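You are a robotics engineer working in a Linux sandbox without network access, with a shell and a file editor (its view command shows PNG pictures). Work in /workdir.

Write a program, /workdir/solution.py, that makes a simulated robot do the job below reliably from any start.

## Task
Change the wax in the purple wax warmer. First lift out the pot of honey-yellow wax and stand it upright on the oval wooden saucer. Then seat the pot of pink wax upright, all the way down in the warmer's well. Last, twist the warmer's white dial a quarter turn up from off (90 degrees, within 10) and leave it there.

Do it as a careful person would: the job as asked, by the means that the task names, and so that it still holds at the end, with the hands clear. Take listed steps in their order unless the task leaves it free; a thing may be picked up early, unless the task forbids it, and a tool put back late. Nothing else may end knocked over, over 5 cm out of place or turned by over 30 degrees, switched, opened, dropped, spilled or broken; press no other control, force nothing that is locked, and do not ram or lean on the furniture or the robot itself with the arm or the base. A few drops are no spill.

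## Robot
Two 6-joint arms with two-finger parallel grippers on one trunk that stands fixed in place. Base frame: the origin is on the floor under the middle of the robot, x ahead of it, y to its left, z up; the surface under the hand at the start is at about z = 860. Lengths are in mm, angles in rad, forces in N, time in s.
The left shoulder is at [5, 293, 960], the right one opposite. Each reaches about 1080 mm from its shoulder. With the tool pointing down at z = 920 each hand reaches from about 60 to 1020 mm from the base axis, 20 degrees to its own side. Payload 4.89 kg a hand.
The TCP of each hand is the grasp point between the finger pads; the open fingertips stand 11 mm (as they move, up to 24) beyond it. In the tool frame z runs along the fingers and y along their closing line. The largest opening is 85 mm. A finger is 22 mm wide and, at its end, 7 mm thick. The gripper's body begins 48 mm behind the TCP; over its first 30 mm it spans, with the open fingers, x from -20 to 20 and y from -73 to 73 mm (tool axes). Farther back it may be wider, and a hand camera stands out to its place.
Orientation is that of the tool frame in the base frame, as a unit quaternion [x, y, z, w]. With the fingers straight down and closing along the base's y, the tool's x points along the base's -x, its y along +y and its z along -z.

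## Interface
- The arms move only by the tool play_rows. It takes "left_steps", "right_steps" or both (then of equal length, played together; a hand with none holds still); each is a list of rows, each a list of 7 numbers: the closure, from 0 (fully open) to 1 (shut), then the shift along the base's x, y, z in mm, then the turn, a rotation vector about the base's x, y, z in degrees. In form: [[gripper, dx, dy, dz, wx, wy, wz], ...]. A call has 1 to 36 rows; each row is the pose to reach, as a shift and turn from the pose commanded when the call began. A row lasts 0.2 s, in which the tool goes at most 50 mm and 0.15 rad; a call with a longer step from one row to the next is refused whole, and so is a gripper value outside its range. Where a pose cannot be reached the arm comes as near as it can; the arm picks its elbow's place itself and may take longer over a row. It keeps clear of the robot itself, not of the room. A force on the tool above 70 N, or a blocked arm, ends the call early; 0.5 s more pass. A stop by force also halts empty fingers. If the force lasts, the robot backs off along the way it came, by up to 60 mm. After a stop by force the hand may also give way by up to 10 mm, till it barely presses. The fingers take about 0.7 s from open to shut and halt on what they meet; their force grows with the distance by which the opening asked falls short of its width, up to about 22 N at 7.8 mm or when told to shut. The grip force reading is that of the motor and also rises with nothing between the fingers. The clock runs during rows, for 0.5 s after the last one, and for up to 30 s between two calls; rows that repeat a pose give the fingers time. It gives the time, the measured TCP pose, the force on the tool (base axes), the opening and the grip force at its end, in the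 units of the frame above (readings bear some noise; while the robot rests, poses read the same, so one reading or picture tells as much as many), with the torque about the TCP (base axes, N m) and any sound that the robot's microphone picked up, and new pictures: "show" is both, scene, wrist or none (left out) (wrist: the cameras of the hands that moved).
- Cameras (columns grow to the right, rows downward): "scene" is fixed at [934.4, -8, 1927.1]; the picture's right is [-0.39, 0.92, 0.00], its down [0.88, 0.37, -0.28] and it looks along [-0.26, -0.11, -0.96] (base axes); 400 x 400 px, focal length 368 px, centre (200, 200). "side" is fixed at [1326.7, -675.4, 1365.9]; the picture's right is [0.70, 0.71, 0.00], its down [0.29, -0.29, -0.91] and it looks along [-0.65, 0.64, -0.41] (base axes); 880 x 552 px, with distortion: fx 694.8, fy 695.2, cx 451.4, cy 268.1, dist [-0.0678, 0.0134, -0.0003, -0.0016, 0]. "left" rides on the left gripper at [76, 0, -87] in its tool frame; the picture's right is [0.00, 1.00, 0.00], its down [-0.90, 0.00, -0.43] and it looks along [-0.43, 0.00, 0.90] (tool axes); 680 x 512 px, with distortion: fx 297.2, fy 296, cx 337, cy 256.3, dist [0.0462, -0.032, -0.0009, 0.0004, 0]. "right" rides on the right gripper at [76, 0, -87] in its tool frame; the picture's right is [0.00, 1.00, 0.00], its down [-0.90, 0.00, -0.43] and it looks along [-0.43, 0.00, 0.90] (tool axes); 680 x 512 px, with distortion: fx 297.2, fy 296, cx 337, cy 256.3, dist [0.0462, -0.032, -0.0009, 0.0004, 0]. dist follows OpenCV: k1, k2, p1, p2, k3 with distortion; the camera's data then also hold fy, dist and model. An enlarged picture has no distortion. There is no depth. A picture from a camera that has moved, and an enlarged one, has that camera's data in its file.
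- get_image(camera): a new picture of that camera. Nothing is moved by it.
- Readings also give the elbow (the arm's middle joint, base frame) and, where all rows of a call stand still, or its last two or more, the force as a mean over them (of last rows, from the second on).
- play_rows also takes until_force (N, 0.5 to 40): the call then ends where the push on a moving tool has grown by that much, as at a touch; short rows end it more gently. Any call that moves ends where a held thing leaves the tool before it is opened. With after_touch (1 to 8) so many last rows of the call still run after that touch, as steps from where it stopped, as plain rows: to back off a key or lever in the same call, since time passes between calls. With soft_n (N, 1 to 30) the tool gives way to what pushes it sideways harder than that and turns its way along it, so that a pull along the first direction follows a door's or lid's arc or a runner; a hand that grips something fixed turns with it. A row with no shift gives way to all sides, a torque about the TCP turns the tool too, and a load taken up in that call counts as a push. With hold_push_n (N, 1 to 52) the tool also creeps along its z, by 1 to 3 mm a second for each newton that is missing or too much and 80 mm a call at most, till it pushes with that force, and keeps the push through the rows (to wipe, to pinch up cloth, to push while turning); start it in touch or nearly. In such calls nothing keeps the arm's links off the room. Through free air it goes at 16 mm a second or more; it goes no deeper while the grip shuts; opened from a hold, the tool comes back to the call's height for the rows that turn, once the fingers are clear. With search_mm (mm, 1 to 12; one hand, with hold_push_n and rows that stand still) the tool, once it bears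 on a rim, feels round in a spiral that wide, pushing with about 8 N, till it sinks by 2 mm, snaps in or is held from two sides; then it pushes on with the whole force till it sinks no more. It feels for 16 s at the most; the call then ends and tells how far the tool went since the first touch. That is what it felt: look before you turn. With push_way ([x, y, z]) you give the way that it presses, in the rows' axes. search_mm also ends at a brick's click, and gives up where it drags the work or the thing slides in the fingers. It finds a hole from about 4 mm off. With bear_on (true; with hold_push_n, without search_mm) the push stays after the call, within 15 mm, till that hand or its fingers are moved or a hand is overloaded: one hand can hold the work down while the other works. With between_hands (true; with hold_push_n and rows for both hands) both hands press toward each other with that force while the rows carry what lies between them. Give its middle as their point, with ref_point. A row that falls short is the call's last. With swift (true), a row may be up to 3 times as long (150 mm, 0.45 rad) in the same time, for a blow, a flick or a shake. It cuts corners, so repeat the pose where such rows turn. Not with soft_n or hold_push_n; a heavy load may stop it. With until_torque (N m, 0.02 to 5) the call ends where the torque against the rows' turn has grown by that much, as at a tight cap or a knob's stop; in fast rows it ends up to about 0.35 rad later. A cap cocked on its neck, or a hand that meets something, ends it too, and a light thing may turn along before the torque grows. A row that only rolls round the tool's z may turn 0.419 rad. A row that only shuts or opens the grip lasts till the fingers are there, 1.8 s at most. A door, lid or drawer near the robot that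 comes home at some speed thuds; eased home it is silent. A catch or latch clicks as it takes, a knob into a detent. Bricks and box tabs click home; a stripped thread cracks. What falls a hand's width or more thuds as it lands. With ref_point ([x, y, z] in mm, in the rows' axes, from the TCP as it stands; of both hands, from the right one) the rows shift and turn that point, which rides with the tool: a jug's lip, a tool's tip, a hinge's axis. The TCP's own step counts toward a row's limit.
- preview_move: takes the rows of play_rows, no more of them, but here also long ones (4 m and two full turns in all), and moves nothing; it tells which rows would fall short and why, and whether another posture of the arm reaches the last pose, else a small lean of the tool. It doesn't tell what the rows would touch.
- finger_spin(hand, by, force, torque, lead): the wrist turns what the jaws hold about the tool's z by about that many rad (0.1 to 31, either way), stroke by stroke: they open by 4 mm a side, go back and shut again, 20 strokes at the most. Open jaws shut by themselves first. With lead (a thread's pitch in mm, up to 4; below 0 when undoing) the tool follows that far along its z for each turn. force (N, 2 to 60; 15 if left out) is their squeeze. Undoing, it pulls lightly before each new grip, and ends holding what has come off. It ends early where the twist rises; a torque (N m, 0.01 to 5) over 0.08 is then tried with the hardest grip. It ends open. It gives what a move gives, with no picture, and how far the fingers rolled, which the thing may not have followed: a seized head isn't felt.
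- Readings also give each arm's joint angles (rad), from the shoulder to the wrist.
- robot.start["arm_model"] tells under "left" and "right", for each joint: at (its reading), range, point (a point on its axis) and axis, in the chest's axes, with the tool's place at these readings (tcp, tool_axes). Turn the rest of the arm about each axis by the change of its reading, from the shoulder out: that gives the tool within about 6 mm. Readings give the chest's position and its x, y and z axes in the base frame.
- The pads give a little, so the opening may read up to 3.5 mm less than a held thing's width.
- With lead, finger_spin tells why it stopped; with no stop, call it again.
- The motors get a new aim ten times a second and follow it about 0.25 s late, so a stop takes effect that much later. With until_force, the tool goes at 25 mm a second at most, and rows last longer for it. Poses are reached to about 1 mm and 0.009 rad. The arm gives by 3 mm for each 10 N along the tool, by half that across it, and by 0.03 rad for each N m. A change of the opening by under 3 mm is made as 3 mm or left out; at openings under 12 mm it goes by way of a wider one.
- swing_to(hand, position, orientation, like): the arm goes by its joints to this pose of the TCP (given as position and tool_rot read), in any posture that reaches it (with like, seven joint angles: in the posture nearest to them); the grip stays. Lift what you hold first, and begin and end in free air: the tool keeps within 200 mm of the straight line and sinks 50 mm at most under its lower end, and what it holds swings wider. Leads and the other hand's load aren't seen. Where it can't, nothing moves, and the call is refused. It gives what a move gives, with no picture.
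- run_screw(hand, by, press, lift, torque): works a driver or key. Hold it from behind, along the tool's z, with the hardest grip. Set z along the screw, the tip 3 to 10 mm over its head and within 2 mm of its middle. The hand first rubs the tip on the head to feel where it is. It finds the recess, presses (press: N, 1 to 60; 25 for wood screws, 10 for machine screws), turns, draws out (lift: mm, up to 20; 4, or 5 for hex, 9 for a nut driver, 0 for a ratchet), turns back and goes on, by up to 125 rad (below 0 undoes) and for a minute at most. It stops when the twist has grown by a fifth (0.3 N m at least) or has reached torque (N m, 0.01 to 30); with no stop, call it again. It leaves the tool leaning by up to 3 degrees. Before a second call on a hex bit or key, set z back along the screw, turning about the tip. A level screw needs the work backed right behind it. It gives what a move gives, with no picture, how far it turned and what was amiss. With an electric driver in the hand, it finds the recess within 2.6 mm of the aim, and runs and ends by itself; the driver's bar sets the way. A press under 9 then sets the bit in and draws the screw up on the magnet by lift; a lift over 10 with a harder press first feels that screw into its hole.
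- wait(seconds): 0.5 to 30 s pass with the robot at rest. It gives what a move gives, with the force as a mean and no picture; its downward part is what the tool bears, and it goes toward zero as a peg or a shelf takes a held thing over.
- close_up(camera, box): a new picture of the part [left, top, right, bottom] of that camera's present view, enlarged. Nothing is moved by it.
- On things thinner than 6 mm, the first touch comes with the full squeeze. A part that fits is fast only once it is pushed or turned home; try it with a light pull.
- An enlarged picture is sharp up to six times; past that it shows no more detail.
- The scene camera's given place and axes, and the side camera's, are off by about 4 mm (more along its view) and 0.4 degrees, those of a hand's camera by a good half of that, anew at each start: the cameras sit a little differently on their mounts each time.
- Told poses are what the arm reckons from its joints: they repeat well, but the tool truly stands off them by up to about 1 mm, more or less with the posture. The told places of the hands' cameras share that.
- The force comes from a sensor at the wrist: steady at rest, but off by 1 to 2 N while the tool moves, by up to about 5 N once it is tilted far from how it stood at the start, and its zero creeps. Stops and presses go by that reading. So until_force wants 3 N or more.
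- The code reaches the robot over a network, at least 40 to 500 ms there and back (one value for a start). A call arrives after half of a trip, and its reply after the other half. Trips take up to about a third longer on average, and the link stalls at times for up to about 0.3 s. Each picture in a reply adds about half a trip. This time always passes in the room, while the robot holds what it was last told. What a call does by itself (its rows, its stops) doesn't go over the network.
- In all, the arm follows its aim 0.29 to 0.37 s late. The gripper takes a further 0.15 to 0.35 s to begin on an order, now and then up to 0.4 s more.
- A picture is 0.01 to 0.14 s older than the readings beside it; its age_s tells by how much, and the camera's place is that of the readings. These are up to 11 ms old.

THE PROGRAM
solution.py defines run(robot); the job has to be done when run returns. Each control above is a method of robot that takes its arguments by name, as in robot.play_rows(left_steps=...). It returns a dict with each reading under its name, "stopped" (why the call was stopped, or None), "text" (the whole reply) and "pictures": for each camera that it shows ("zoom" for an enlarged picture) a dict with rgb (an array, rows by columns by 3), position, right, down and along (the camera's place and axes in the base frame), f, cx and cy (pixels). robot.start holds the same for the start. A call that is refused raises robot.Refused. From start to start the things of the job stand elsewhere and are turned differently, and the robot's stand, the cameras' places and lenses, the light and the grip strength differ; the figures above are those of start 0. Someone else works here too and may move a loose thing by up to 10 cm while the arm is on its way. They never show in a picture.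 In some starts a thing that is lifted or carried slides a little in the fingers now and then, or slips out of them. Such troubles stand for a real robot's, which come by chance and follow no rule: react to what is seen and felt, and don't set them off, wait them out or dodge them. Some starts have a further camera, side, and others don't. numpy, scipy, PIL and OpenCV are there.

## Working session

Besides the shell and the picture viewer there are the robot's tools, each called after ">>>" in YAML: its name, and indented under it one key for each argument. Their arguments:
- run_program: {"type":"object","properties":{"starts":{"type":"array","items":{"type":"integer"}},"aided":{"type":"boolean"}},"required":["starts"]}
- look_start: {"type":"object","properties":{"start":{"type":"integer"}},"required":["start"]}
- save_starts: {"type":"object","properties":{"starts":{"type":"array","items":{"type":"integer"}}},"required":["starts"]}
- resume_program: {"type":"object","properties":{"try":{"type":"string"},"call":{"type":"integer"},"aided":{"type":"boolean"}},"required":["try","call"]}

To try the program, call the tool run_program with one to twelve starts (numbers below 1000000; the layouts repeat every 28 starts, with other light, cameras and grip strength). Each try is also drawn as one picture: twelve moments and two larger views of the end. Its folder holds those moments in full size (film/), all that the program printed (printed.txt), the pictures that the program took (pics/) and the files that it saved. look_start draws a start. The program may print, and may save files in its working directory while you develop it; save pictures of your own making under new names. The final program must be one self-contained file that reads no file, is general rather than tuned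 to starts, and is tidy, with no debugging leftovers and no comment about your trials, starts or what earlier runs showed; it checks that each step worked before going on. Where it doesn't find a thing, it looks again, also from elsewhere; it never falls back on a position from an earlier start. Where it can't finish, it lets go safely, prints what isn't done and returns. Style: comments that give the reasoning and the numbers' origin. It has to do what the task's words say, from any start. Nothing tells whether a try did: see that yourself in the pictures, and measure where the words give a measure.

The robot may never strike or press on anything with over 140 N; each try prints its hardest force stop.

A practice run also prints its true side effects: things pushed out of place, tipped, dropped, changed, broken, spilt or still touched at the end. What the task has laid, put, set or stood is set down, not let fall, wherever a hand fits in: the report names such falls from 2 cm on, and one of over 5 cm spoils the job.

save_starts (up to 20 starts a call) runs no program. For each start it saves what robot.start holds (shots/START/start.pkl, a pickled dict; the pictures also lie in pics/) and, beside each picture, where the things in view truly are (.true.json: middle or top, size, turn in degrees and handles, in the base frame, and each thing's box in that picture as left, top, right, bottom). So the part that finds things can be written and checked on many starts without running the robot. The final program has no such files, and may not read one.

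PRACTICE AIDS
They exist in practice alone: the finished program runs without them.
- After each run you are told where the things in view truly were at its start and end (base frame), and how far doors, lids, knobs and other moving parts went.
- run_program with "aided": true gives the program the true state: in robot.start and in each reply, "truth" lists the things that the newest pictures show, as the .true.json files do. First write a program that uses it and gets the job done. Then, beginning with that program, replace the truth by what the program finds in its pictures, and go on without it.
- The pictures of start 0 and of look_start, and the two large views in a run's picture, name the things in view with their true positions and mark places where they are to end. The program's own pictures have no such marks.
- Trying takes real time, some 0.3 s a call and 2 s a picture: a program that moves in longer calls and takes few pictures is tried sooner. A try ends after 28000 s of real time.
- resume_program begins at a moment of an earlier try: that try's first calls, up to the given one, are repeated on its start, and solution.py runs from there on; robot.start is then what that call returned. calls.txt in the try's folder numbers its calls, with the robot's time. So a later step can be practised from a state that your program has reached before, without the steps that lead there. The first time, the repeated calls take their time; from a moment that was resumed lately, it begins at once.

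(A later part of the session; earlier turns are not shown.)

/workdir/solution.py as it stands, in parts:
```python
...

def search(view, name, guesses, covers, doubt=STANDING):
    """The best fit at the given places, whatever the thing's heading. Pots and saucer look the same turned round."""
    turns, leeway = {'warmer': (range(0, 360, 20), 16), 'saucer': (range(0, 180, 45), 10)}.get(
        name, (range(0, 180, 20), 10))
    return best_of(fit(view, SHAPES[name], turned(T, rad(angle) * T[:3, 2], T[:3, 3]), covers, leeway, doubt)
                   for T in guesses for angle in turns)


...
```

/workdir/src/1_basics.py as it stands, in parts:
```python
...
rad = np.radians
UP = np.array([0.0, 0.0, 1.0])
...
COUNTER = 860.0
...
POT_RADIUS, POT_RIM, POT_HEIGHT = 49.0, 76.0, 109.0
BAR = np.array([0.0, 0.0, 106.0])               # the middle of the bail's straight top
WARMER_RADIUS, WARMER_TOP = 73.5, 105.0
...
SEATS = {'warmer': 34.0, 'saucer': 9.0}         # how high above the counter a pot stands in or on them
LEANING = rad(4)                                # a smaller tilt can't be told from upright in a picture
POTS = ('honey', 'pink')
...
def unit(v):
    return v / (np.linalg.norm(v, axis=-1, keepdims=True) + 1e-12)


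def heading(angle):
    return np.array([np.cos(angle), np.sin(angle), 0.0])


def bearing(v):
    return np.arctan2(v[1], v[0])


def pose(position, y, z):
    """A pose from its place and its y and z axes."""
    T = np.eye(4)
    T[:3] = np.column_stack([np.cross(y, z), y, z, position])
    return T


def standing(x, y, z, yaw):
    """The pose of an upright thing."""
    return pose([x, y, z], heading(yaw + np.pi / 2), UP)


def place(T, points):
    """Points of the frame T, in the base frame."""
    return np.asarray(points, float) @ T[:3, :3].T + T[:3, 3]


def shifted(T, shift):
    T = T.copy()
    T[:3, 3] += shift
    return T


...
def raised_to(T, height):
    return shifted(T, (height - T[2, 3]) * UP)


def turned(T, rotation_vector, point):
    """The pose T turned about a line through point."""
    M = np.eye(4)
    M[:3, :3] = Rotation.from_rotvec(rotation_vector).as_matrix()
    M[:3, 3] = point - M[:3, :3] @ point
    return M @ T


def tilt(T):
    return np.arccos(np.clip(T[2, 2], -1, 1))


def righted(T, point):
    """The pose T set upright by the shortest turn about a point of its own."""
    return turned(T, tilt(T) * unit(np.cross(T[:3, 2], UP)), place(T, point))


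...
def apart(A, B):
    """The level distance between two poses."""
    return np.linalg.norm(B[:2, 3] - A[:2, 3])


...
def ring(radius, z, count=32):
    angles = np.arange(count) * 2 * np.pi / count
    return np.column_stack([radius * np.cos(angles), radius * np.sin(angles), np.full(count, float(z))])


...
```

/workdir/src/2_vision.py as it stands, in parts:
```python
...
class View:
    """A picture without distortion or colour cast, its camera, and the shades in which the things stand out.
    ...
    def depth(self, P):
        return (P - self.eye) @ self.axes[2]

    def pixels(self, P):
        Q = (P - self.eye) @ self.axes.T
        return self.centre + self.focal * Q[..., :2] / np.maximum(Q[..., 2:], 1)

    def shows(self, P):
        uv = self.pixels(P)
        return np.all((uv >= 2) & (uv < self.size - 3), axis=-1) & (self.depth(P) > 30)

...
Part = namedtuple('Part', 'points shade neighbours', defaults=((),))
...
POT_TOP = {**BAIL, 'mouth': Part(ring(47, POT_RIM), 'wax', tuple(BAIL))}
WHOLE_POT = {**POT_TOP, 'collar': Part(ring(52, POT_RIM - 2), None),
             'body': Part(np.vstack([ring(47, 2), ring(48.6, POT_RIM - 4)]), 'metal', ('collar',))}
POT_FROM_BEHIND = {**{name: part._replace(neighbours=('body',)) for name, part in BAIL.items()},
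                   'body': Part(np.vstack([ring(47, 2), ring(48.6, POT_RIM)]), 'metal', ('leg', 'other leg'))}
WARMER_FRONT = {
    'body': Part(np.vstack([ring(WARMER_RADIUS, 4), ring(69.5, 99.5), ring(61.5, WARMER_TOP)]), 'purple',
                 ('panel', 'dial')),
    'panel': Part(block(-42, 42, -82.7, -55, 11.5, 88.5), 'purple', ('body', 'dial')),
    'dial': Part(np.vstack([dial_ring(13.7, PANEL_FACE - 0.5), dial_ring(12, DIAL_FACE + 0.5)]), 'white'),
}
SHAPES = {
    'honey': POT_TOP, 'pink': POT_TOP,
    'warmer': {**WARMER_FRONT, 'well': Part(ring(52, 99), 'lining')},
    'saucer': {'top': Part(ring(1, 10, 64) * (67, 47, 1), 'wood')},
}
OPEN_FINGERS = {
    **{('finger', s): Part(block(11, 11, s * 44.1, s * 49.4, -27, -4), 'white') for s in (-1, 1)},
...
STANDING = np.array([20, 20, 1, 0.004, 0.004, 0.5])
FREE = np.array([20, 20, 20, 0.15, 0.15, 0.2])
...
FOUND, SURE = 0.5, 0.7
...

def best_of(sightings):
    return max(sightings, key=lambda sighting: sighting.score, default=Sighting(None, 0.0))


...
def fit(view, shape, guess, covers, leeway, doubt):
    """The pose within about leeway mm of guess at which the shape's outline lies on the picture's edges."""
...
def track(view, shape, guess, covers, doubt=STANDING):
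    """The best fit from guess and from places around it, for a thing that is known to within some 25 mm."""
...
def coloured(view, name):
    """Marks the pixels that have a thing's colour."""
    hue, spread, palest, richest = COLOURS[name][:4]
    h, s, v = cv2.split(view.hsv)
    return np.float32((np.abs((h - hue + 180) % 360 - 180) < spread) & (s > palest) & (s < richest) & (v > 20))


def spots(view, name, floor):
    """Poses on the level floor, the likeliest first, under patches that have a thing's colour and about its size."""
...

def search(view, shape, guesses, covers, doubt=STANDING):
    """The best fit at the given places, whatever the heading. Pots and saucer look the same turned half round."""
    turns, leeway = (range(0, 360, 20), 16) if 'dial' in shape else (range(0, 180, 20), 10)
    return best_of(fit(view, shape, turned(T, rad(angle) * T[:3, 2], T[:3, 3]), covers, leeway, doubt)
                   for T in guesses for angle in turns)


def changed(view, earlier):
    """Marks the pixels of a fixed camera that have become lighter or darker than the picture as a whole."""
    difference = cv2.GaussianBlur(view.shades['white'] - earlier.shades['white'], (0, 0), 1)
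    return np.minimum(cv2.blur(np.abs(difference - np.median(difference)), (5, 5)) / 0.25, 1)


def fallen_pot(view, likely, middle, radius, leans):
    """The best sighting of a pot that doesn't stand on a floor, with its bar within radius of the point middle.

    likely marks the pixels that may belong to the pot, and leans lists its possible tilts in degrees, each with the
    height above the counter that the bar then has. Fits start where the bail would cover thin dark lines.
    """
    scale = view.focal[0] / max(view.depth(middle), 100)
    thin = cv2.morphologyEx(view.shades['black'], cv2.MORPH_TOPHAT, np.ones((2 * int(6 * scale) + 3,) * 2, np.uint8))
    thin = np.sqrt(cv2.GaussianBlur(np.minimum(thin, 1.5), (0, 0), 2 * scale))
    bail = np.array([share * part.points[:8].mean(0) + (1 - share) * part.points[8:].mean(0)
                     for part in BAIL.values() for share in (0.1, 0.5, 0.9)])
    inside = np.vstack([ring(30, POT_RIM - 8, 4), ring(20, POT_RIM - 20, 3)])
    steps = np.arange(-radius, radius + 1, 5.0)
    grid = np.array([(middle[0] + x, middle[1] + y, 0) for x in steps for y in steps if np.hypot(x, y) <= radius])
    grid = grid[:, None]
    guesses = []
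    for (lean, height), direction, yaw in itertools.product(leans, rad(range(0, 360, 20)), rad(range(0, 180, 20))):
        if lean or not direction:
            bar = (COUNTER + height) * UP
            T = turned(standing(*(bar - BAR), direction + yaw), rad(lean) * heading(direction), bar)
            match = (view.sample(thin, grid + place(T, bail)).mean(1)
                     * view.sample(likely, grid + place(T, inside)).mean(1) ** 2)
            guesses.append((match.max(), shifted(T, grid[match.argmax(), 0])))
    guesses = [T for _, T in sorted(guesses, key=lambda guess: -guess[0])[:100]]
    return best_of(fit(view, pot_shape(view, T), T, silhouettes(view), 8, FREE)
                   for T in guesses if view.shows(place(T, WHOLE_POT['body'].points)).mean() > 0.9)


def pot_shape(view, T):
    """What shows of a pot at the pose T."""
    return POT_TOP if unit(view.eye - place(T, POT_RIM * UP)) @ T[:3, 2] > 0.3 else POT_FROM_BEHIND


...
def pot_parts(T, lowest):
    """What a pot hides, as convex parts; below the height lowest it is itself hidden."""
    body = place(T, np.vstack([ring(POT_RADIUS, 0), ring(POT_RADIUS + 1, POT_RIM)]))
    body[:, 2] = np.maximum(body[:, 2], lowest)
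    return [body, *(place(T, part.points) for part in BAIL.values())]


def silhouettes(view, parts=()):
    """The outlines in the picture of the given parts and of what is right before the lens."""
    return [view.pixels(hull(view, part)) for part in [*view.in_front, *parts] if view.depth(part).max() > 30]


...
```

```bash
cd /workdir; cat src/5_hand.py src/6_watch.py
```

```text
# ------------------------------------------------------------------------------------------------------ moving

# Steps in mm a row, of the 50 allowed: for the empty hand, with a pot, near things, and up to a touch.
BRISK, STEADY, SLOW, CREEP = 36.0, 28.0, 14.0, 4.0
TOUCH = 4.5             # N; the force reading wanders by 2 N while the hand moves


class Hand:
    """One arm with its gripper and camera, moved by poses."""

    def __init__(self, robot, side):
        self.robot, self.side, self.opening = robot, side, WIDE_OPEN
        self.arm = Arm(robot.start, side)
        self.note(robot.start)
        self.home = self.T
        self.mount = mount_error(View(robot.start['pictures'][side]), self.T)

    def note(self, reply):
        self.T = np.eye(4)
        self.T[:3, :3] = Rotation.from_quat(reply[self.side + '_tool_rot']).as_matrix()
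        self.T[:3, 3] = reply[self.side + '_position']
        self.width = reply[self.side + '_width']

    def view(self):
        picture = self.robot.get_image(camera=self.side)['pictures'][self.side]
        return View(picture, self.T[:3, :3] @ self.mount, hand_parts(self.T, self.width))

    def play(self, poses, **options):
        """Plays one row for each pose. Returns why the robot stopped, or None."""
        rows = [[1 - self.opening / WIDE_OPEN, *(T[:3, 3] - self.T[:3, 3]),
                 *Rotation.from_matrix(T[:3, :3] @ self.T[:3, :3].T).as_rotvec(degrees=True)] for T in poses]
        reply = self.robot.play_rows(**{self.side + '_steps': np.round(rows, 3).tolist()}, **options)
        self.note(reply)
        return reply['stopped']

    def follow(self, way, step, **options):
        """Goes through the poses, easing in and out, by at most step mm a row. Returns why it stopped, or None."""
        way = [self.T, *way]
        gaps = np.array([gap(A, B) for A, B in zip(way, way[1:])])
        # Turning is paced so that a point 300 mm from the TCP goes no faster than the TCP may.
        clock = np.r_[0, np.cumsum(np.maximum(gaps[:, 0], 300 * gaps[:, 1]) / step + 1e-6)]
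        count = int(np.ceil(clock[-1])) + 2
        pace = np.minimum(np.minimum(np.arange(1, count + 1), np.arange(count, 0, -1)), 3)
        ticks = np.interp(np.cumsum(pace) / pace.sum() * clock[-1], clock, np.arange(len(way)))
        legs = np.minimum(ticks.astype(int), len(way) - 2)
        poses = np.array([between(way[k], way[k + 1], [tick - k])[0] for tick, k in zip(ticks, legs)])
        for part in np.array_split(poses, np.ceil(count / 36)):
            stopped = self.play(part, **options)
            if stopped:
                return stopped
        return None

    def move(self, way, step=BRISK):
        """Goes through the poses in free air, and checks that it got there."""
        stopped = self.follow(way, step)
        distance, angle = gap(self.T, way[-1])
        if stopped or distance > 6 or angle > 0.04:
            raise Setback(f'the hand did not get where it should ({stopped or "it fell short"})')

    def feel(self, target):
        """Creeps toward target until it touches something. Returns by how much it fell short."""
        self.follow([target], CREEP, until_force=TOUCH)
        return gap(self.T, target)[0]

    def grip(self, opening):
        self.opening = opening
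        self.play([self.T] * 2)
class Watch:
    """Keeps track of where the things are."""

    def __init__(self, robot):
        self.robot, self.things = robot, {}
        self.cameras = [camera for camera in ('scene', 'side') if camera in robot.start['pictures']]
        self.shifts = {camera: np.zeros(3) for camera in self.cameras}

    def floor(self, T):
        """The height at which a pot stands at the place of T."""
        for base, seat in SEATS.items():
            if base in self.things and apart(T, self.things[base]) < 35:
                return COUNTER + seat
        return COUNTER

    def note(self, name, T):
        """Notes the pose of a thing that stands upright."""
        self.things[name] = standing(*T[:2, 3], self.floor(T) if name in POTS else COUNTER, bearing(T[:3, 0]))

    def covers(self, view, name):
        """The outlines of what may hide a thing: the fingers, and pots that are on it or nearer to the camera."""
        parts = []
        for other in POTS:
            if other != name and other in self.things and name in self.things:
                pot = self.things[other]
                mine, theirs = (np.linalg.norm(T[:2, 3] - view.eye[:2]) for T in (self.things[name], pot))
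                if theirs < mine + POT_RADIUS:
                    sunk = 'warmer' in self.things and apart(pot, self.things['warmer']) < 35
                    parts += pot_parts(pot, COUNTER + WARMER_TOP * sunk)
        return silhouettes(view, parts)

    def spot(self, view, name):
        """The best sighting of a thing: where it was, or else wherever its colour shows."""
        covers, sighting = self.covers(view, name), best_of([])
        if name in self.things:
            sighting = track(view, SHAPES[name], self.things[name], covers)
        if sighting.score < SURE:
            guesses = spots(view, name, COUNTER)
            if name in POTS:
                guesses += [T for T in spots(view, name, COUNTER + SEATS['warmer']) if self.floor(T) > COUNTER]
                guesses = [raised_to(T, self.floor(T)) for T in guesses]
            sighting = best_of([sighting, search(view, name, guesses, covers)])
        return sighting

    def see(self, view, name):
        """Places a thing by a picture from the hand. Returns whether it was seen."""
        sighting = self.spot(view, name)
        if sighting.score >= (FOUND if name == 'warmer' else SURE):     # much of the warmer's outline is in shadow
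            self.note(name, sighting.pose)
            return True
        return False

    def glance(self, camera, names):
        """Looks for things with a fixed camera, and returns those that were seen.

        Such a camera is too coarse to better a known place, so it only tells of things that are new or have been moved.
        """
        view = View(self.robot.get_image(camera=camera)['pictures'][camera], self.shifts[camera])
        seen = []
        for name in names:
            T, score = self.spot(view, name)
            if score >= FOUND and name in self.things and apart(T, self.things[name]) < 15:
                seen.append(name)
            elif score >= 0.8 * FOUND:
                T, score = self.zoom_in(camera, view, name, T)
                if score >= (FOUND if name == 'warmer' else SURE):
                    self.note(name, T)
                    seen.append(name)
        return seen

    def zoom_in(self, camera, view, name, guess):
        """The sighting of a thing in an enlarged picture of the 260 mm around guess."""
        middle = guess[:3, 3] + 50 * UP
        half = int(130 * view.focal[0] / view.depth(middle))
        u, v = np.clip(view.pixels(middle), half, view.size - half).astype(int).tolist()
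        reply = self.robot.close_up(camera=camera, box=[u - half, v - half, u + half, v + half])
        zoom = View(reply['pictures']['zoom'], self.shifts[camera])
        return search(zoom, name, [guess], self.covers(zoom, name))

    def see_held(self, view, name, tool):
        """Places a pot that hangs in the hand, and may have slid toward the fingertips. Returns whether it was seen."""
        guesses = [shifted(self.things[name], slide * tool[:3, 2]) for slide in (0, 6, 12, 18)]
        T, score = best_of(fit(view, WHOLE_POT, guess, silhouettes(view), 6, FREE) for guess in guesses)
        if score >= FOUND:
            self.things[name] = T if tilt(T) > LEANING else righted(T, POT_RIM * UP)
        return score >= FOUND
```

```bash
cd /workdir; cat src/7_job.py; cat tools/build.sh tools/log.py tools/drop.py /tmp/plan.py tools/sv.py /tmp/t4.py
```

```text
# ----------------------------------------------------------------------------------------------------- the job

ATTEMPTS = 8
QUARTER_TURN = rad(90)


class Job:
    def __init__(self, robot):
        self.watch = Watch(robot)
        self.things = self.watch.things
        self.hands = [Hand(robot, side) for side in ('left', 'right')]
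        self.hand = self.room = None
        self.anchored = False
        self.held = self.load = None    # the pot in the hand, and its pose in the tool frame
        self.trail = []                 # that pot's poses since it was lifted

    # Finding the things

    def survey(self):
        """Finds all the things, and gives the job to the arm that is nearer to the warmer."""
        names = ['warmer', 'saucer', *POTS]
        seen = self.watch.glance('scene', names)
        for name in names:
            if name not in seen:
                self.find(name)
        self.hand, idle = sorted(self.hands, key=lambda hand: np.linalg.norm(
            hand.arm.shoulder - self.things['warmer'][:3, 3]))
        self.room = Room(self.things, self.hand.arm, idle.arm, idle.T)

    def find(self, name):
        """Looks for a thing with one camera after the other, and then again with the hands drawn back and swung aside."""
        def seen(hands):
            return (any(self.watch.see(hand.view(), name) for hand in hands)
                    or any(self.watch.glance(camera, [name]) for camera in self.watch.cameras))

        hands = [self.hand] if self.hand else self.hands
        if seen(hands):
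            return
        if self.hand:
            self.travel(self.hand.home, BAIL_OPENING)
        for hand, swing in itertools.product(hands, rad([0, -35, 35])):
            hand.move([turned(shifted(hand.home, (-70, 0, 0)), swing * UP, hand.home[:3, 3])])
            found = seen([hand])
            hand.move([hand.home])
            if found:
                return
        raise Trouble(f'the {TITLES[name]} is nowhere to be seen')

    def anchor(self, view):
        """Places the room by the first close sight of the warmer, which also shows how the scene camera is off."""
        coarse = self.things['warmer']
        if not self.watch.see(view, 'warmer'):
            raise Setback('the warmer was not seen from close by')
        self.room.frame, self.anchored = self.things['warmer'], True
        shift = (self.things['warmer'] - coarse)[:3, 3] * (1, 1, 0)
        if np.linalg.norm(shift) < 25:
            self.watch.shifts['scene'] = shift
            for name in ('saucer', 'pink'):
                self.things[name] = shifted(self.things[name], shift)

    # Moves that all steps share

    def travel(self, target, opening):
        way = plan_travel(self.room, self.hand.T, target, max(opening, self.hand.width))
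        self.hand.opening = opening
        self.hand.move(way[1:])

    def release(self):
        """Opens the fingers, if they are shut, and draws them back as far as there is room."""
        hand = self.hand
        if hand.opening == 0:
            hand.grip(max(BAIL_OPENING, hand.width + 11))
        self.held = None
        way = approach(hand.T)[-2::-1]
        margins = Room.margin(self.room.without(*POTS), [hand.T, *way], hand.opening, 'dial')
        way = list(itertools.takewhile(lambda step: step[1] >= min(margins[0], LEAST), zip(way, margins[1:])))
        if way:
            hand.follow([T for T, _ in way], SLOW)

    def let_go(self):
        """Sets a held pot down at the last place on its way where it can stand, and draws the hand back."""
        if self.held and self.holding():
            here = int(np.argmin([gap(T, self.things[self.held])[0] for T in self.trail]))
            way = []
            for T in self.trail[here::-1]:
                way.append(T @ np.linalg.inv(self.load))
                if self.can_stand(T):
                    break
            self.hand.follow(way, SLOW)
            self.lower()
        if self.held:
            pot = self.hand.T @ self.load
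            self.things[self.held] = raised_to(righted(pot, BAR), self.watch.floor(pot))
        self.release()

    def persist(self, step, *arguments):
        """Tries a step until it has worked."""
        for attempt in range(ATTEMPTS):
            try:
                return step(*arguments, again=attempt > 0)
            except Setback as setback:
                print(f'Trying again: {setback}.')
                self.let_go()
        raise Trouble(f'it went wrong {ATTEMPTS} times')

    # Moving a pot

    def transfer(self, name, base, again):
        if again:
            self.find(name)
            self.find(base)
        self.take(name, self.reach_for(name, base))
        self.carry(base)
        self.seat(base)
        self.things[name] = raised_to(self.things[name], self.seat_point(base)[2])
        self.release()
        self.check_seated(name, base)

    def seat_point(self, base):
        return np.array([*self.things[base][:2, 3], COUNTER + SEATS[base]])

    def reach_for(self, name, base):
        """Brings the hand before the pot's bail, and returns a style of grasp that suits where things are by then."""
        for _ in range(ATTEMPTS):
            planned = dict(self.things)
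            style = plan_grasp(self.room, name, self.seat_point(base))
            self.travel(viewpoint(bail_grasp(self.things[name], style)), BAIL_OPENING)
            view = self.hand.view()
            if not self.watch.see(view, name):
                self.find(name)
                continue
            if not self.anchored:
                self.anchor(view)
            self.watch.glance('scene', [other for other in ('saucer', *POTS) if other != name])
            if (gap(planned[name], self.things[name])[1] < rad(10)
                    and all(apart(planned[other], T) < 20 for other, T in self.things.items())):
                return style
        raise Setback(f'the {TITLES[name]} was not seen to stay in one place')

    def take(self, name, style):
        """Takes a last look from 60 mm, and grips the bar."""
        hand, expected = self.hand, self.things[name]
        hand.move([backed(bail_grasp(expected, style), 60)], STEADY)
        if not self.watch.see(hand.view(), name):
            raise Setback(f'the {TITLES[name]} was not seen before the fingers')
        distance, angle = gap(expected, self.things[name])
        if distance > 10 or angle > rad(8):
            raise Setback(f'the {TITLES[name]} is no longer where it was')
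        grasp = bail_grasp(self.things[name], style)
        hand.move([backed(grasp, 45)], SLOW)
        if hand.feel(grasp) > 4:
            raise Setback('the fingers met something on their way to the bail')
        hand.grip(0)
        if not self.holding():
            raise Setback('the fingers did not close on the bar')
        # The pads centre the bar between them.
        self.held, self.load = name, np.linalg.inv(hand.T) @ self.things[name]
        self.load[1, 3] -= place(self.load, BAR)[1]
        self.trail = [self.things[name]]

    def holding(self):
        return 3 < self.hand.width < 9      # the bar reads 5 to 6 mm

    def carry_through(self, poses, step=STEADY):
        self.trail += list(poses)
        try:
            self.hand.move(poses @ np.linalg.inv(self.load), step)
        finally:
            self.things[self.held] = self.hand.T @ self.load
            if not self.holding():
                raise Setback(f'the {TITLES[self.held]} slipped out of the fingers')

    def see_load(self):
        """Sees how the pot hangs in the hand by now, and returns the view."""
        view = self.hand.view()
        if not self.watch.see_held(view, self.held, self.hand.T):
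            raise Setback(f'the {TITLES[self.held]} was not seen in the hand')
        self.load = np.linalg.inv(self.hand.T) @ self.things[self.held]
        return view

    def can_stand(self, T):
        """Whether the held pot could be set down on the counter under the pose T, with room for the hand."""
        room, down = self.room.without(self.held), raised_to(T, COUNTER)
        return (room.carry_height(down[None, :3, 3])[0] == CARRY_LOW and not room.near_edge(down[:3, 3])
                and apart(T, self.things['saucer']) > 120 and tilt(T) < LEANING
                and room.margin(approach(down @ np.linalg.inv(self.load)), BAIL_OPENING).min() > LEAST)

    def carry(self, base):
        """Carries the held pot until it is seen to hover over the base."""
        for _ in range(3):
            way = Carry(self.room.without(self.held), self.things[self.held], self.seat_point(base)).plan(self.load)[1]
            if way is None:
                raise Setback(f'there is no room to carry the {TITLES[self.held]} as it is held')
            if base == 'warmer':
                # Over the warmer a fall would be a long one, so the hold is checked at the last low place.
                low = [k for k, T in enumerate(way) if T[2, 3] < COUNTER + CARRY_LOW + 1 and self.can_stand(T)]
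                last = max(low, default=-1) + 1
                if last:
                    before = grip_depth(np.eye(4), self.load)
                    self.carry_through(way[:last])
                    self.see_load()
                    if grip_depth(np.eye(4), self.load) < before - 7:
                        raise Setback(f'the {TITLES[self.held]} has slid toward the fingertips')
                    way = way[last:]
            self.carry_through(way)
            if not (self.watch.see(self.see_load(), base) or self.watch.glance('scene', [base])):
                raise Setback(f'the {TITLES[base]} was not seen under the pot')
            if apart(self.things[self.held], self.things[base]) < 25:
                return
        raise Setback(f'the {TITLES[base]} was not seen to stay in one place')

    def lower(self):
        """Lowers the held pot until it bears on something. Returns how far that is above its floor."""
        pot = self.hand.T @ self.load
        floor = self.watch.floor(pot)
        self.hand.feel(shifted(self.hand.T, (floor - 8 - pot[2, 3]) * UP))
        self.things[self.held] = self.hand.T @ self.load
        return self.things[self.held][2, 3] - floor

    def seat(self, base):
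        """Centres the hovering pot over the base, and lowers it on to it."""
        for _ in range(3):
            pot = self.things[self.held]
            hover = standing(*self.seat_point(base)[:2], pot[2, 3], bearing(pot[:3, 0]))
            # 20 mm of the way down are kept for feeling, in case the pot slides just now.
            top = WARMER_TOP if base == 'warmer' else SEATS[base]
            self.carry_through(np.array([hover, raised_to(hover, min(hover[2, 3], COUNTER + top + 20))]), SLOW)
            short = self.lower()
            if not self.holding():
                raise Setback(f'the {TITLES[self.held]} slipped out of the fingers')
            if short < 25:      # a slide in the fingers accounts for that much; on the warmer's rim it would be 65
                return
            self.carry_through(hover[None], SLOW)
            self.watch.see(self.see_load(), base)
        raise Setback(f'the {TITLES[self.held]} does not go down')

    def check_seated(self, name, base):
        """Checks that the pot stands upright in the middle of its base, and at the base's own height."""
        view = self.hand.view()
        if not self.watch.see(view, name):
            raise Setback(f'the {TITLES[name]} was not seen on the {TITLES[base]}')
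        pot = fit(view, POT_TOP, self.things[name], silhouettes(view), 4, FREE).pose
        off = self.things[name][:3, 3] - self.seat_point(base)
        if tilt(pot) > LEANING or abs(place(pot, BAR)[2] - BAR[2] - self.seat_point(base)[2]) > 5 or np.hypot(*off[:2]) > 12:
            raise Setback(f'the {TITLES[name]} does not stand properly on the {TITLES[base]}')

    # The dial

    def read_dial(self):
        """Places the warmer anew by its front, and returns the angle of the dial's mark."""
        view = self.hand.view()
        warmer, score = track(view, WARMER_FRONT, self.things['warmer'], self.watch.covers(view, 'warmer'))
        angle = dial_reading(view, warmer) if score >= FOUND else None
        if angle is None:
            raise Setback("the dial's mark was not seen")
        self.watch.note('warmer', warmer)
        return angle

    def turn_dial(self, again):
        """Turns the dial stroke by stroke until its mark is seen to stand at a quarter turn."""
        hand, angle = self.hand, 0.0
        if again:
            self.find('warmer')
        for _ in range(ATTEMPTS):
            lean, roll, stroke = plan_stroke(self.room, QUARTER_TURN - angle)
            self.travel(backed(dial_grasp(self.things['warmer'], lean, roll), 45), DIAL_OPENING)
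            planned, angle = angle, self.read_dial()
            if abs(angle - planned) < rad(4):
                if hand.feel(dial_grasp(self.things['warmer'], lean, roll)) > 5:
                    raise Setback('the fingers met something on their way to the dial')
                hand.grip(0)
                if not 21 < hand.width < 30:        # the dial reads 24 to 26 mm
                    raise Setback('the fingers did not close on the dial')
                axis, point = self.things['warmer'][:3, 1], place(self.things['warmer'], DIAL_HEIGHT * UP)
                hand.move([turned(hand.T, share * stroke * axis, point) for share in np.linspace(0.1, 1, 10)], 20)
                hand.grip(DIAL_OPENING)
                hand.move([backed(hand.T, 45)], SLOW)
                angle = self.read_dial()
            if abs(angle - QUARTER_TURN) < rad(3.5):    # the mark is read to about a degree
                return
        raise Trouble(f'the dial stays at {np.degrees(angle):.0f} degrees')


def run(robot):
    steps = [('stand the pot of honey wax on the saucer', Job.transfer, 'honey', 'saucer'),
             ('seat the pot of pink wax in the warmer', Job.transfer, 'pink', 'warmer'),
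             ('turn the dial a quarter turn up', Job.turn_dial)]
    job = Job(robot)
    try:
        job.survey()
        while steps:
            task, step, *arguments = steps[0]
            job.persist(step.__get__(job), *arguments)
            print(f'Done: {task}.')
            steps.pop(0)
        job.travel(job.hand.home, DIAL_OPENING)
    except (Setback, Trouble, robot.Refused) as trouble:
        print(f'Giving up: {trouble}.')
        if job.hand:
            job.let_go()
    for task, *_ in steps:
        print(f'Not done: {task}.')
#!/bin/bash
# build.sh [extra files...]  -> solution.py
cd /workdir
python - "$@" <<'P'
import glob,sys
parts=[open(f).read().strip('\n') for f in sorted(glob.glob('src/*.py'))+sys.argv[1:]]
open('solution.py','w').write('\n\n\n'.join(parts)+'\n')
P
python -m py_compile solution.py && wc -l solution.py


# ===== dev only: logging =====
import json as _json, time as _time
_LOG = open('log.txt', 'w')
def _log(*a):
    print(*a, file=_LOG, flush=True)
def _p(T):
    return 'None' if T is None else '%s y%.0f t%.1f' % (np.round(T[:3, 3], 1), np.degrees(bearing(T[:3, 0])), np.degrees(tilt(T)))
_play = Hand.play
_STATE = {'t': 0}
_note = Hand.note
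def _note2(self, reply):
    _note(self, reply); self.reply = reply; _STATE['t'] = reply['time_s']
Hand.note = _note2
def _play2(self, poses, **o):
    r = _play(self, poses, **o)
    _log('   t%.1f n%d %s err %.1f %.3f w%.1f F%s %s' % (self.reply['time_s'], len(poses), np.round(self.T[:3, 3], 1), *gap(self.T, poses[-1]), self.width, self.reply[self.side + '_force'], (r or '')[:110]),
         *[l for l in self.reply['text'].split('\n') if not l.startswith(('left', 'right', 'time_s', 'chest', 'stopped', 'truth'))])
    return r
Hand.play = _play2
_view = Hand.view
_FR = []
def _view2(self):
    v = _view(self)
    _FR.append(dict(side=self.side, T=self.T.tolist(), w=self.width, mount=list(self.mount), things={k: T.tolist() for k, T in _STATE.get('things', {}).items()}))
    _json.dump(_FR, open('frames.json', 'w'))
    _log('  view #%d' % (len(_FR) - 1))
    return v
Hand.view = _view2
def _wrap(cls, name, show):
    f = getattr(cls, name) if cls else globals()[name]
    def g(*a, **k):
        t0 = _time.process_time()
        r = f(*a, **k)
        _log('  %s %s (%.1fs)' % (name, show(a, r), _time.process_time() - t0))
        return r
    setattr(cls, name, g) if cls else globals().__setitem__(name, g)
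def _enter(cls, name):
    f = getattr(cls, name)
    def g(self, *a, **k):
        _STATE['things'] = self.things
        _log(name.upper(), *[x for x in a if isinstance(x, str)])
        try:
            return f(self, *a, **k)
        except Exception as e:
            _log(' !!', name, repr(e)); raise
    setattr(cls, name, g)
_wrap(Watch, 'spot', lambda a, r: '%s s%.2f %s' % (a[2], r.score, _p(r.pose)))
_wrap(Watch, 'zoom_in', lambda a, r: '%s s%.2f %s' % (a[3], r.score, _p(r.pose)))
_wrap(Watch, 'see_held', lambda a, r: '%s %s depth %.1f' % (r, _p(a[0].things[a[2]]), grip_depth(a[3], a[0].things[a[2]])))
_wrap(None, 'plan_grasp', lambda a, r: '%s %s' % (np.degrees(r[:2]).round(), r[2:]))
_wrap(None, 'plan_travel', lambda a, r: 'n%d m%.0f' % (len(r), a[0].margin(r, a[3]).min()))
_wrap(None, 'plan_stroke', lambda a, r: np.degrees(r).round())
_wrap(Job, 'read_dial', lambda a, r: '%.1f %s' % (np.degrees(r), _p(a[0].things['warmer'])))
_wrap(Job, 'lower', lambda a, r: '%.1f' % r)
for _n in 'survey find anchor release let_go reach_for take carry seat check_seated turn_dial'.split():
    _enter(Job, _n)
# ===== dev only: drops at given distances from the warmer's axis =====
_DROPS = []
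_play3 = Hand.play
_JOB = []
_init = Job.__init__
def _init2(self, robot):
    _init(self, robot); _JOB.append(self)
    key = int(abs(robot.start['right_position'][0]) * 10) + int(abs(robot.start['left_position'][1]) * 10)
    rng = np.random.default_rng(key)
    _DROPS.extend(PLAN(rng))
Job.__init__ = _init2
def _truth(robot, tag):
    for cam in ('scene',):
        r = robot.get_image(camera=cam)
        for t in r.get('truth', []):
            if 'wax pot' in t['name']:
                _log('   TRUTH', tag, t['name'], t['centre'], 'yaw', t['yaw'], 'tilt', t['tilt'], t['foot_top_z'])
                if t['tilt'] > 3: print('  truth', t['name'], t['centre'], 'tilt', t['tilt'])
def _play4(self, poses, **o):
    job = _JOB[0]
    if job.held and _DROPS and _DROPS[0][0] == job.held and len(poses) > 2 and not o:
        rs = np.array([apart(T @ job.load, job.things['warmer']) for T in poses])
        hs = np.array([(T @ job.load)[2, 3] for T in poses]) - COUNTER
        want = _DROPS[0][1]
        cross = [k for k in range(len(rs) - 1) if (rs[k] - want) * (rs[k + 1] - want) <= 0 and hs[k] > 100]
        if cross:
            k = cross[0]; _DROPS.pop(0)
            at = between(poses[k], poses[k + 1], [(want - rs[k]) / (rs[k + 1] - rs[k])])[0]
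            _play3(self, [*poses[:k + 1], at])
            self.opening = 20
            _play3(self, [self.T] * 3)
            _play3(self, [backed(self.T, 20), backed(self.T, 35)]); self.width = 0; self.opening = 0
            print('  DROP', job.held, round(want)); _log('   DROP', job.held, want, _p(at @ job.load))
            _truth(job.watch.robot, 'drop')
            return 'the held thing left the tool'
    return _play3(self, poses, **o)
Hand.play = _play4
def PLAN(rng):
    name = POTS[rng.integers(2)]
    return [(name, rng.uniform(12, 120)) for _ in range(5)]
import sys,os,time; sys.path.insert(0,'/workdir/tools')
from common import *
from data import *
for p in os.environ.get('PARTS','1_basics 2_vision 3_room 4_plan').split(): exec(compile(open(f'/workdir/src/{p}.py').read(),p,'exec'))
def tool_pose(reply, side):
    T = np.eye(4); T[:3, :3] = Rotation.from_quat(reply[side + '_tool_rot']).as_matrix(); T[:3, 3] = reply[side + '_position']; return T
def truth_poses(tr):
    o={}
    for n,k in NAMES.items():
        t=tr.get(n)
        if not t: continue
        if k=='warmer': o[k]=shifted(standing(*t['centre'][:2],860,rad(t['yaw'])),5*heading(rad(t['yaw']+90)))
        else: o[k]=standing(*t['centre'][:2],860 if k=='saucer' else t['foot_top_z'][0],rad(t['yaw']))
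    t=tr.get('wax warmer well')
    if t: o['warmer']=standing(*t['top'][:2],860,rad(t['yaw']))
    return o
def draw(pic,view,edgesets,box=340):
    rgb=cv2.cvtColor(view.hsv,cv2.COLOR_HSV2BGR); scale=2
    im=cv2.resize(np.clip(rgb,0,255).astype(np.uint8),None,fx=scale,fy=scale,interpolation=cv2.INTER_CUBIC)
    allp=[]
    for edges in edgesets:
        for shade,P,n in edges:
            for p,m in zip((view.pixels(P)+.5)*scale-.5,n):
                cv2.circle(im,(int(round(p[0])),int(round(p[1]))),1,(0,255,0),-1); allp.append(p)
    if allp:
        allp=np.array(allp); c=(allp.min(0)+allp.max(0))/2; h=max((allp.max(0)-allp.min(0)).max()/2+20,60)
    else: c=np.array(im.shape[1::-1])/2; h=c.max()
    M=np.array([[box/2/h,0,box/2-c[0]*box/2/h],[0,box/2/h,box/2-c[1]*box/2/h]])
    return cv2.warpAffine(im,M,(box,box),flags=cv2.INTER_AREA)
def sheet(ims,cols,path='/tmp/a.png'):
    while len(ims)%cols: ims.append(ims[0]*0)
    cv2.imwrite(path,np.vstack([np.hstack(ims[i:i+cols]) for i in range(0,len(ims),cols)]))
exec(open('/workdir/tools/sv.py').read())
TR={71:([798,-256,908],88),72:([976,-138,1014],0),73:([1011,-246,1014],0),74:([850,-243,908],88),75:([856,-359,908],88),76:([957,-144,1013],0),77:([879,-376,908],88)}
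ims=[]
for s,(c,t) in TR.items():
    d=f'runs/010_start{s}'; log=open(d+'/log.txt').read(); fr=json.load(open(d+'/frames.json'))
    n=int(log[log.rindex('DROP'):].split('view #')[1].split()[0]); name=log[log.rindex('DROP'):].split()[1]
    ws=[p for p in sorted(glob.glob(d+'/pics/*_right.png')) if '/000_' not in p]
    sc=[p for p in sorted(glob.glob(d+'/pics/*_scene.png')) if p>ws[n]]
    sd=[p for p in sorted(glob.glob(d+'/pics/*_side.png')) if p>ws[n]]
    W=np.array(fr[n]['things']['warmer'])
    for path,f in [(ws[n],fr[n])]+([(p,None) for p in sc[:3]+sd[:2]] if t else []):
        if f: T=np.array(f['T']); v=View(loadpic(path),T[:3,:3]@f['mount'],hand_parts(T,f['w']))
        else: v=View(loadpic(path))
        t0=time.time()
        if f: r=fallen_pot(v,coloured(v,name),place(W,[0,0,200]),110,[(0,208),(15,203),(30,188),(45,168)])
        else: r=fallen_pot(v,changed(v,View(loadpic(d+'/pics/000_'+path.split('_')[-1]))),place(W,[-60,-220,49]),300,[(88,51)])
        if r.pose is None: print(s,'none'); continue
        e=place(r.pose,[0,0,54.5])-c
        print(s,os.path.basename(path),'s%.2f'%r.score,e.round(0),'tilt %.0f'%np.degrees(tilt(r.pose)),'barz %.2f'%r.pose[2,0],'%.1fs'%(time.time()-t0))
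        if t and not f: ims.append(draw(None,v,[outline(v,pot_shape(v,r.pose),r.pose,[])],200))
d='runs/005_start22'
for f in frames(d):
    if os.path.basename(f['path'])[:3] in('048','051'):
        v=View(loadpic(f['path']),f['T'][:3,:3]@[1.8,.1,3.6],hand_parts(f['T'],f['w'])); W=standing(1068,-148,860,rad(-45))
        r=fallen_pot(v,coloured(v,'pink'),place(W,[0,0,200]),110,[(0,208),(15,203),(30,188),(45,168)])
        t=f['truth']['rose wax pot']; print(r.score,r.pose is not None and (place(r.pose,[0,0,54.5]),np.degrees(tilt(r.pose)),place(r.pose,BAR)[2]-860),t['centre'],t['tilt'])
        if r.pose is not None: ims.append(draw(None,v,[outline(v,pot_shape(v,r.pose),r.pose,[])],200))
sheet(ims,8)
```

```bash
cd /workdir; cp -r src src_backup1; python - <<'P'
import re
def sub(path, old, new, count=1):
    s=open(path).read()
    assert s.count(old)>=1, (path, old[:60])
    open(path,'w').write(s.replace(old,new) if count==0 else s.replace(old,new,count))

open('src/6_watch.py','w').write('''# ----------------------------------------------------------------------------------------------- keeping track

class Watch:
    """Keeps track of where the things are."""

    def __init__(self, robot):
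        self.robot, self.things = robot, {}
        self.cameras = [camera for camera in ('scene', 'side') if camera in robot.start['pictures']]
        self.shifts = {camera: np.zeros(3) for camera in self.cameras}
        self.dropped = set()    # pots that left the hand unplanned, and so may lean or lie

    def floor(self, T):
        """The height at which a pot stands at the place of T: in the well, on the warmer's rim, saucer or counter."""
        for base, reach, height in (('warmer', 35, SEATS['warmer']), ('warmer', 100, WARMER_TOP),
                                    ('saucer', 35, SEATS['saucer'])):
            if base in self.things and apart(T, self.things[base]) < reach:
                return COUNTER + height
        return COUNTER

    def askew(self, T):
        """Whether a pot at the pose T leans, lies or is caught above its floor."""
        return tilt(T) > LEANING or T[2, 3] > self.floor(T) + 15

    def note(self, name, T):
        """Notes a thing's pose. What stands upright is put exactly upright on its floor."""
        if name not in self.dropped or not self.askew(T):
            T = standing(*T[:2, 3], self.floor(T) if name in POTS else COUNTER, bearing(T[:3, 0]))
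        self.things[name] = T

    def covers(self, view, name):
        """The outlines of what may hide a thing: the fingers, and pots that are on it or nearer to the camera."""
        parts = []
        for other in POTS:
            if other != name and other in self.things and name in self.things:
                pot = self.things[other]
                mine, theirs = (np.linalg.norm(T[:2, 3] - view.eye[:2]) for T in (self.things[name], pot))
                if theirs < mine + POT_RADIUS:
                    sunk = 'warmer' in self.things and apart(pot, self.things['warmer']) < 35
                    parts += pot_parts(pot, COUNTER + WARMER_TOP * sunk)
        return silhouettes(view, parts)

    def spot(self, view, name):
        """The best sighting of a thing: where it was, or else standing wherever its colour shows."""
        covers, sighting = self.covers(view, name), best_of([])
        if name in self.things:
            sighting = track(view, shape_of(name, view, self.things[name]), self.things[name], covers)
        if sighting.score < SURE:
            if name in POTS:
                guesses = [raised_to(T, self.floor(T)) for level in (0, SEATS['warmer'], WARMER_TOP)
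                           for T in spots(view, name, COUNTER + level) if abs(self.floor(T) - T[2, 3]) < 15]
            else:
                guesses = spots(view, name, COUNTER)
            sighting = best_of([sighting, search(view, name, guesses, covers)])
        return sighting

    def see(self, view, name):
        """Places a thing by a picture from the hand. Returns whether it was seen."""
        sighting, needed = self.spot(view, name), score_needed(name)
        if name in self.dropped:
            loose = search(view, name, [sighting.pose, self.things[name]], self.covers(view, name), FREE)
            if max(loose.score, sighting.score) < SURE:
                mouth = place(self.things['warmer'], 200 * UP)
                loose = best_of([loose, fallen_pot(view, coloured(view, name), mouth, 110, ON_THE_WARMER)])
            if loose.score >= sighting.score - 0.03 and self.askew(loose.pose):
                sighting, needed = loose, (FOUND + SURE) / 2    # less of its outline is clear than of a standing one
        if sighting.score >= needed:
            self.note(name, sighting.pose)
        return sighting.score >= needed

    def look(self, camera):
        return View(self.robot.get_image(camera=camera)['pictures'][camera], self.shifts[camera])

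    def glance(self, camera, names):
        """Looks for things with a fixed camera, and returns those that were seen.

        Such a camera is too coarse to better a known place, so it only tells of things that are new or have been moved.
        """
        view, seen = self.look(camera), []
        for name in names:
            T, score = self.spot(view, name)
            if score >= FOUND and name in self.things and apart(T, self.things[name]) < 15:
                seen.append(name)
            elif score >= 0.8 * FOUND and self.zoom_in(camera, view, name, T):
                seen.append(name)
        return seen

    def glance_for_lying(self, camera, name):
        """Looks for a pot on its side where a fixed camera's picture has changed. Returns whether it was seen."""
        view = self.look(camera)
        likely = changed(view, View(self.robot.start['pictures'][camera]))
        T, score = fallen_pot(view, likely, place(self.things['warmer'], (-60, -220, POT_RADIUS)), 300, ON_ITS_SIDE)
        return score >= FOUND and self.zoom_in(camera, view, name, T)

    def zoom_in(self, camera, view, name, guess):
        """Places a thing by an enlarged picture of the 260 mm around guess. Returns whether it was seen there."""
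        middle = place(guess, 50 * UP)
        half = int(130 * view.focal[0] / view.depth(middle))
        u, v = np.clip(view.pixels(middle), half, view.size - half).astype(int).tolist()
        reply = self.robot.close_up(camera=camera, box=[u - half, v - half, u + half, v + half])
        zoom = View(reply['pictures']['zoom'], self.shifts[camera])
        T, score = search(zoom, name, [guess], self.covers(zoom, name), FREE if tilt(guess) > LEANING else STANDING)
        if score >= score_needed(name):
            self.note(name, T)
        return score >= score_needed(name)

    def see_held(self, view, name, tool):
        """Places a pot that hangs in the hand. Returns whether it was seen.

        It may have slid toward the fingertips, and if it leaned it may have swung about its bar and about the pads.
        """
        pot, bar = self.things[name], place(self.things[name], BAR)
        guesses = [shifted(pot, slide * tool[:3, 2]) for slide in (0, 6, 12, 18)]
        if tilt(pot) > LEANING:
            swings = (turned(turned(pot, a * pot[:3, 0], bar), b * tool[:3, 1], bar)
                      for a, b in itertools.product(rad(range(-90, 91, 12)), repeat=2))
            guesses += [T for T in swings if tilt(T) < tilt(pot)]
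        T, score = best_of(fit(view, WHOLE_POT, guess, silhouettes(view), 6, FREE) for guess in guesses)
        if score >= FOUND:
            self.things[name] = T if tilt(T) > LEANING else righted(T, POT_RIM * UP)
        return score >= FOUND
''')

v='src/2_vision.py'
sub(v,'''def search(view, shape, guesses, covers, doubt=STANDING):
    """The best fit at the given places, whatever the heading. Pots and saucer look the same turned half round."""
    turns, leeway = (range(0, 360, 20), 16) if 'dial' in shape else (range(0, 180, 20), 10)
    return best_of(fit(view, shape, turned(T, rad(angle) * T[:3, 2], T[:3, 3]), covers, leeway, doubt)
                   for T in guesses for angle in turns)
''','''def search(view, name, guesses, covers, doubt=STANDING):
    """The best fit at the given places, whatever the heading. Pots and saucer look the same turned half round."""
    turns, leeway = (range(0, 360, 20), 16) if name == 'warmer' else (range(0, 180, 20), 10)
    return best_of(fit(view, shape_of(name, view, T), turned(T, rad(angle) * T[:3, 2], T[:3, 3]), covers, leeway, doubt)
                   for T in guesses for angle in turns)
''')
sub(v,'''def fallen_pot(view, likely, middle, radius, leans):
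    """The best sighting of a pot that doesn't stand on a floor, with its bar within radius of the point middle.

    likely marks the pixels that may belong to the pot, and leans lists its possible tilts in degrees, each with the
    height above the counter that the bar then has. Fits start where the bail would cover thin dark lines.
    """
''','''# How a fallen pot comes to rest: its tilt in degrees, and the height above the counter that its bar then has.
ON_THE_WARMER = [(0, 208), (15, 203), (30, 188), (45, 168)]     # on the rim, or dipping into the well
ON_ITS_SIDE = [(88, 51)]


def fallen_pot(view, likely, middle, radius, leans):
    """The best sighting of a pot that rests in one of the ways leans, with its bar within radius of the point middle.

    likely marks the pixels that may belong to the pot. Fits start where the bail would cover thin dark lines.
    """
''')
sub(v,'''    return best_of(fit(view, pot_shape(view, T), T, silhouettes(view), 8, FREE)
                   for T in guesses if view.shows(place(T, WHOLE_POT['body'].points)).mean() > 0.9)


def pot_shape(view, T):
    """What shows of a pot at the pose T."""
    return POT_TOP if unit(view.eye - place(T, POT_RIM * UP)) @ T[:3, 2] > 0.3 else POT_FROM_BEHIND
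''','''    return best_of(fit(view, shape_of('pot', view, T), T, silhouettes(view), 8, FREE)
                   for T in guesses if view.shows(place(T, WHOLE_POT['body'].points)).mean() > 0.9)
''')
sub(v,'''SHAPES = {
    'honey': POT_TOP, 'pink': POT_TOP,
    'warmer': {**WARMER_FRONT, 'well': Part(ring(52, 99), 'lining')},
    'saucer': {'top': Part(ring(1, 10, 64) * (67, 47, 1), 'wood')},
}
''','''BASES = {
    'warmer': {**WARMER_FRONT, 'well': Part(ring(52, 99), 'lining')},
    'saucer': {'top': Part(ring(1, 10, 64) * (67, 47, 1), 'wood')},
}
''')
sub(v,'''def best_of(sightings):''','''def score_needed(name):
    return FOUND if name == 'warmer' else SURE      # much of the warmer's outline is in shadow


def shape_of(name, view, T):
    """What shows of a thing at the pose T."""
    mouth_shows = unit(view.eye - place(T, POT_RIM * UP)) @ T[:3, 2] > 0.3
    return BASES.get(name, POT_TOP if mouth_shows else POT_FROM_BEHIND)


def best_of(sightings):''')
P
grep -n "SHAPES\|pot_shape" src/*.py; cat runs/010_start71/printed.txt; ls runs/010_start71 | head; tail -30 runs/010_start71/log.txt | cut -c1-200
```

```text
  DROP honey 98
  truth honey wax pot [798.0, -256.0, 908.0] tilt 88
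Trying again: the pot of honey wax slipped out of the fingers.
Giving up: the pot of honey wax is nowhere to be seen.
Not done: stand the pot of honey wax on the saucer.
Not done: seat the pot of pink wax in the warmer.
Not done: turn the dial a quarter turn up.
calls.txt
film
film.png
frames.json
log.txt
pics
printed.txt
solution.py
   t27.3 n12 [ 879.2 -333.5 1203.8] err 0.4 0.000 w16.7 F[-0.7, 0.0, 0.9] 
FIND honey
  view #2
  spot honey s0.19 [ 919.4 -240.3  860. ] y138 t0.0 (0.2s)
  spot honey s0.24 [ 928.4 -235.5  860. ] y142 t0.0 (0.1s)
  spot honey s0.29 [ 936.2 -243.8  860.1] y109 t0.0 (0.2s)
  plan_travel n21 m55 (0.0s)
   t32.3 n15 [ 445.9 -489.6 1224.4] err 1.1 0.007 w16.7 F[0.1, 0.9, 0.0] 
   t33.9 n4 [ 377.7 -490.6 1224.3] err 1.0 0.006 w16.7 F[0.3, 0.6, 0.0] 
  view #3
  spot honey s0.00 [ 925.4 -250.8  860. ] y137 t0.0 (0.0s)
  spot honey s0.26 [ 929. -236.  860.] y144 t0.0 (0.1s)
  spot honey s0.26 [ 764.6 -290.1  860. ] y109 t0.0 (0.3s)
   t36.5 n4 [ 447.5 -489.7 1224.9] err 0.8 0.008 w16.7 F[-0.2, 0.6, 0.0] 
   t38.9 n8 [ 389.1 -450.2 1224.4] err 0.5 0.005 w16.7 F[0.1, -0.2, 0.0] 
  view #4
  spot honey s0.36 [ 909.4 -244.6  860. ] y151 t0.0 (0.4s)
  spot honey s0.26 [ 929.  -235.9  860. ] y144 t0.0 (0.1s)
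  spot honey s0.25 [ 764.7 -290.9  860. ] y108 t0.0 (0.3s)
   t42.6 n8 [ 446.7 -489.9 1224.3] err 0.3 0.005 w16.7 F[-0.9, 0.7, -0.4] 
   t45.0 n8 [ 389.4 -530.5 1224.6] err 0.3 0.009 w16.7 F[0.1, 1.2, 0.1] 
  view #5
  spot honey s0.45 [ 750.1 -297.   860. ] y118 t0.0 (0.2s)
  spot honey s0.26 [ 928.9 -235.5  860. ] y143 t0.0 (0.1s)
  spot honey s0.25 [ 766.3 -287.7  860.1] y109 t0.0 (0.3s)
   t48.5 n8 [ 447.3 -490.1 1224.8] err 0.5 0.009 w16.7 F[-0.7, 0.4, -0.5] 
 !! find Trouble('the pot of honey wax is nowhere to be seen')
LET_GO
RELEASE
   t51.9 n13 [ 473.1 -489.2 1364.1] err 0.5 0.003 w16.7 F[0.3, 0.5, -1.3] 
```

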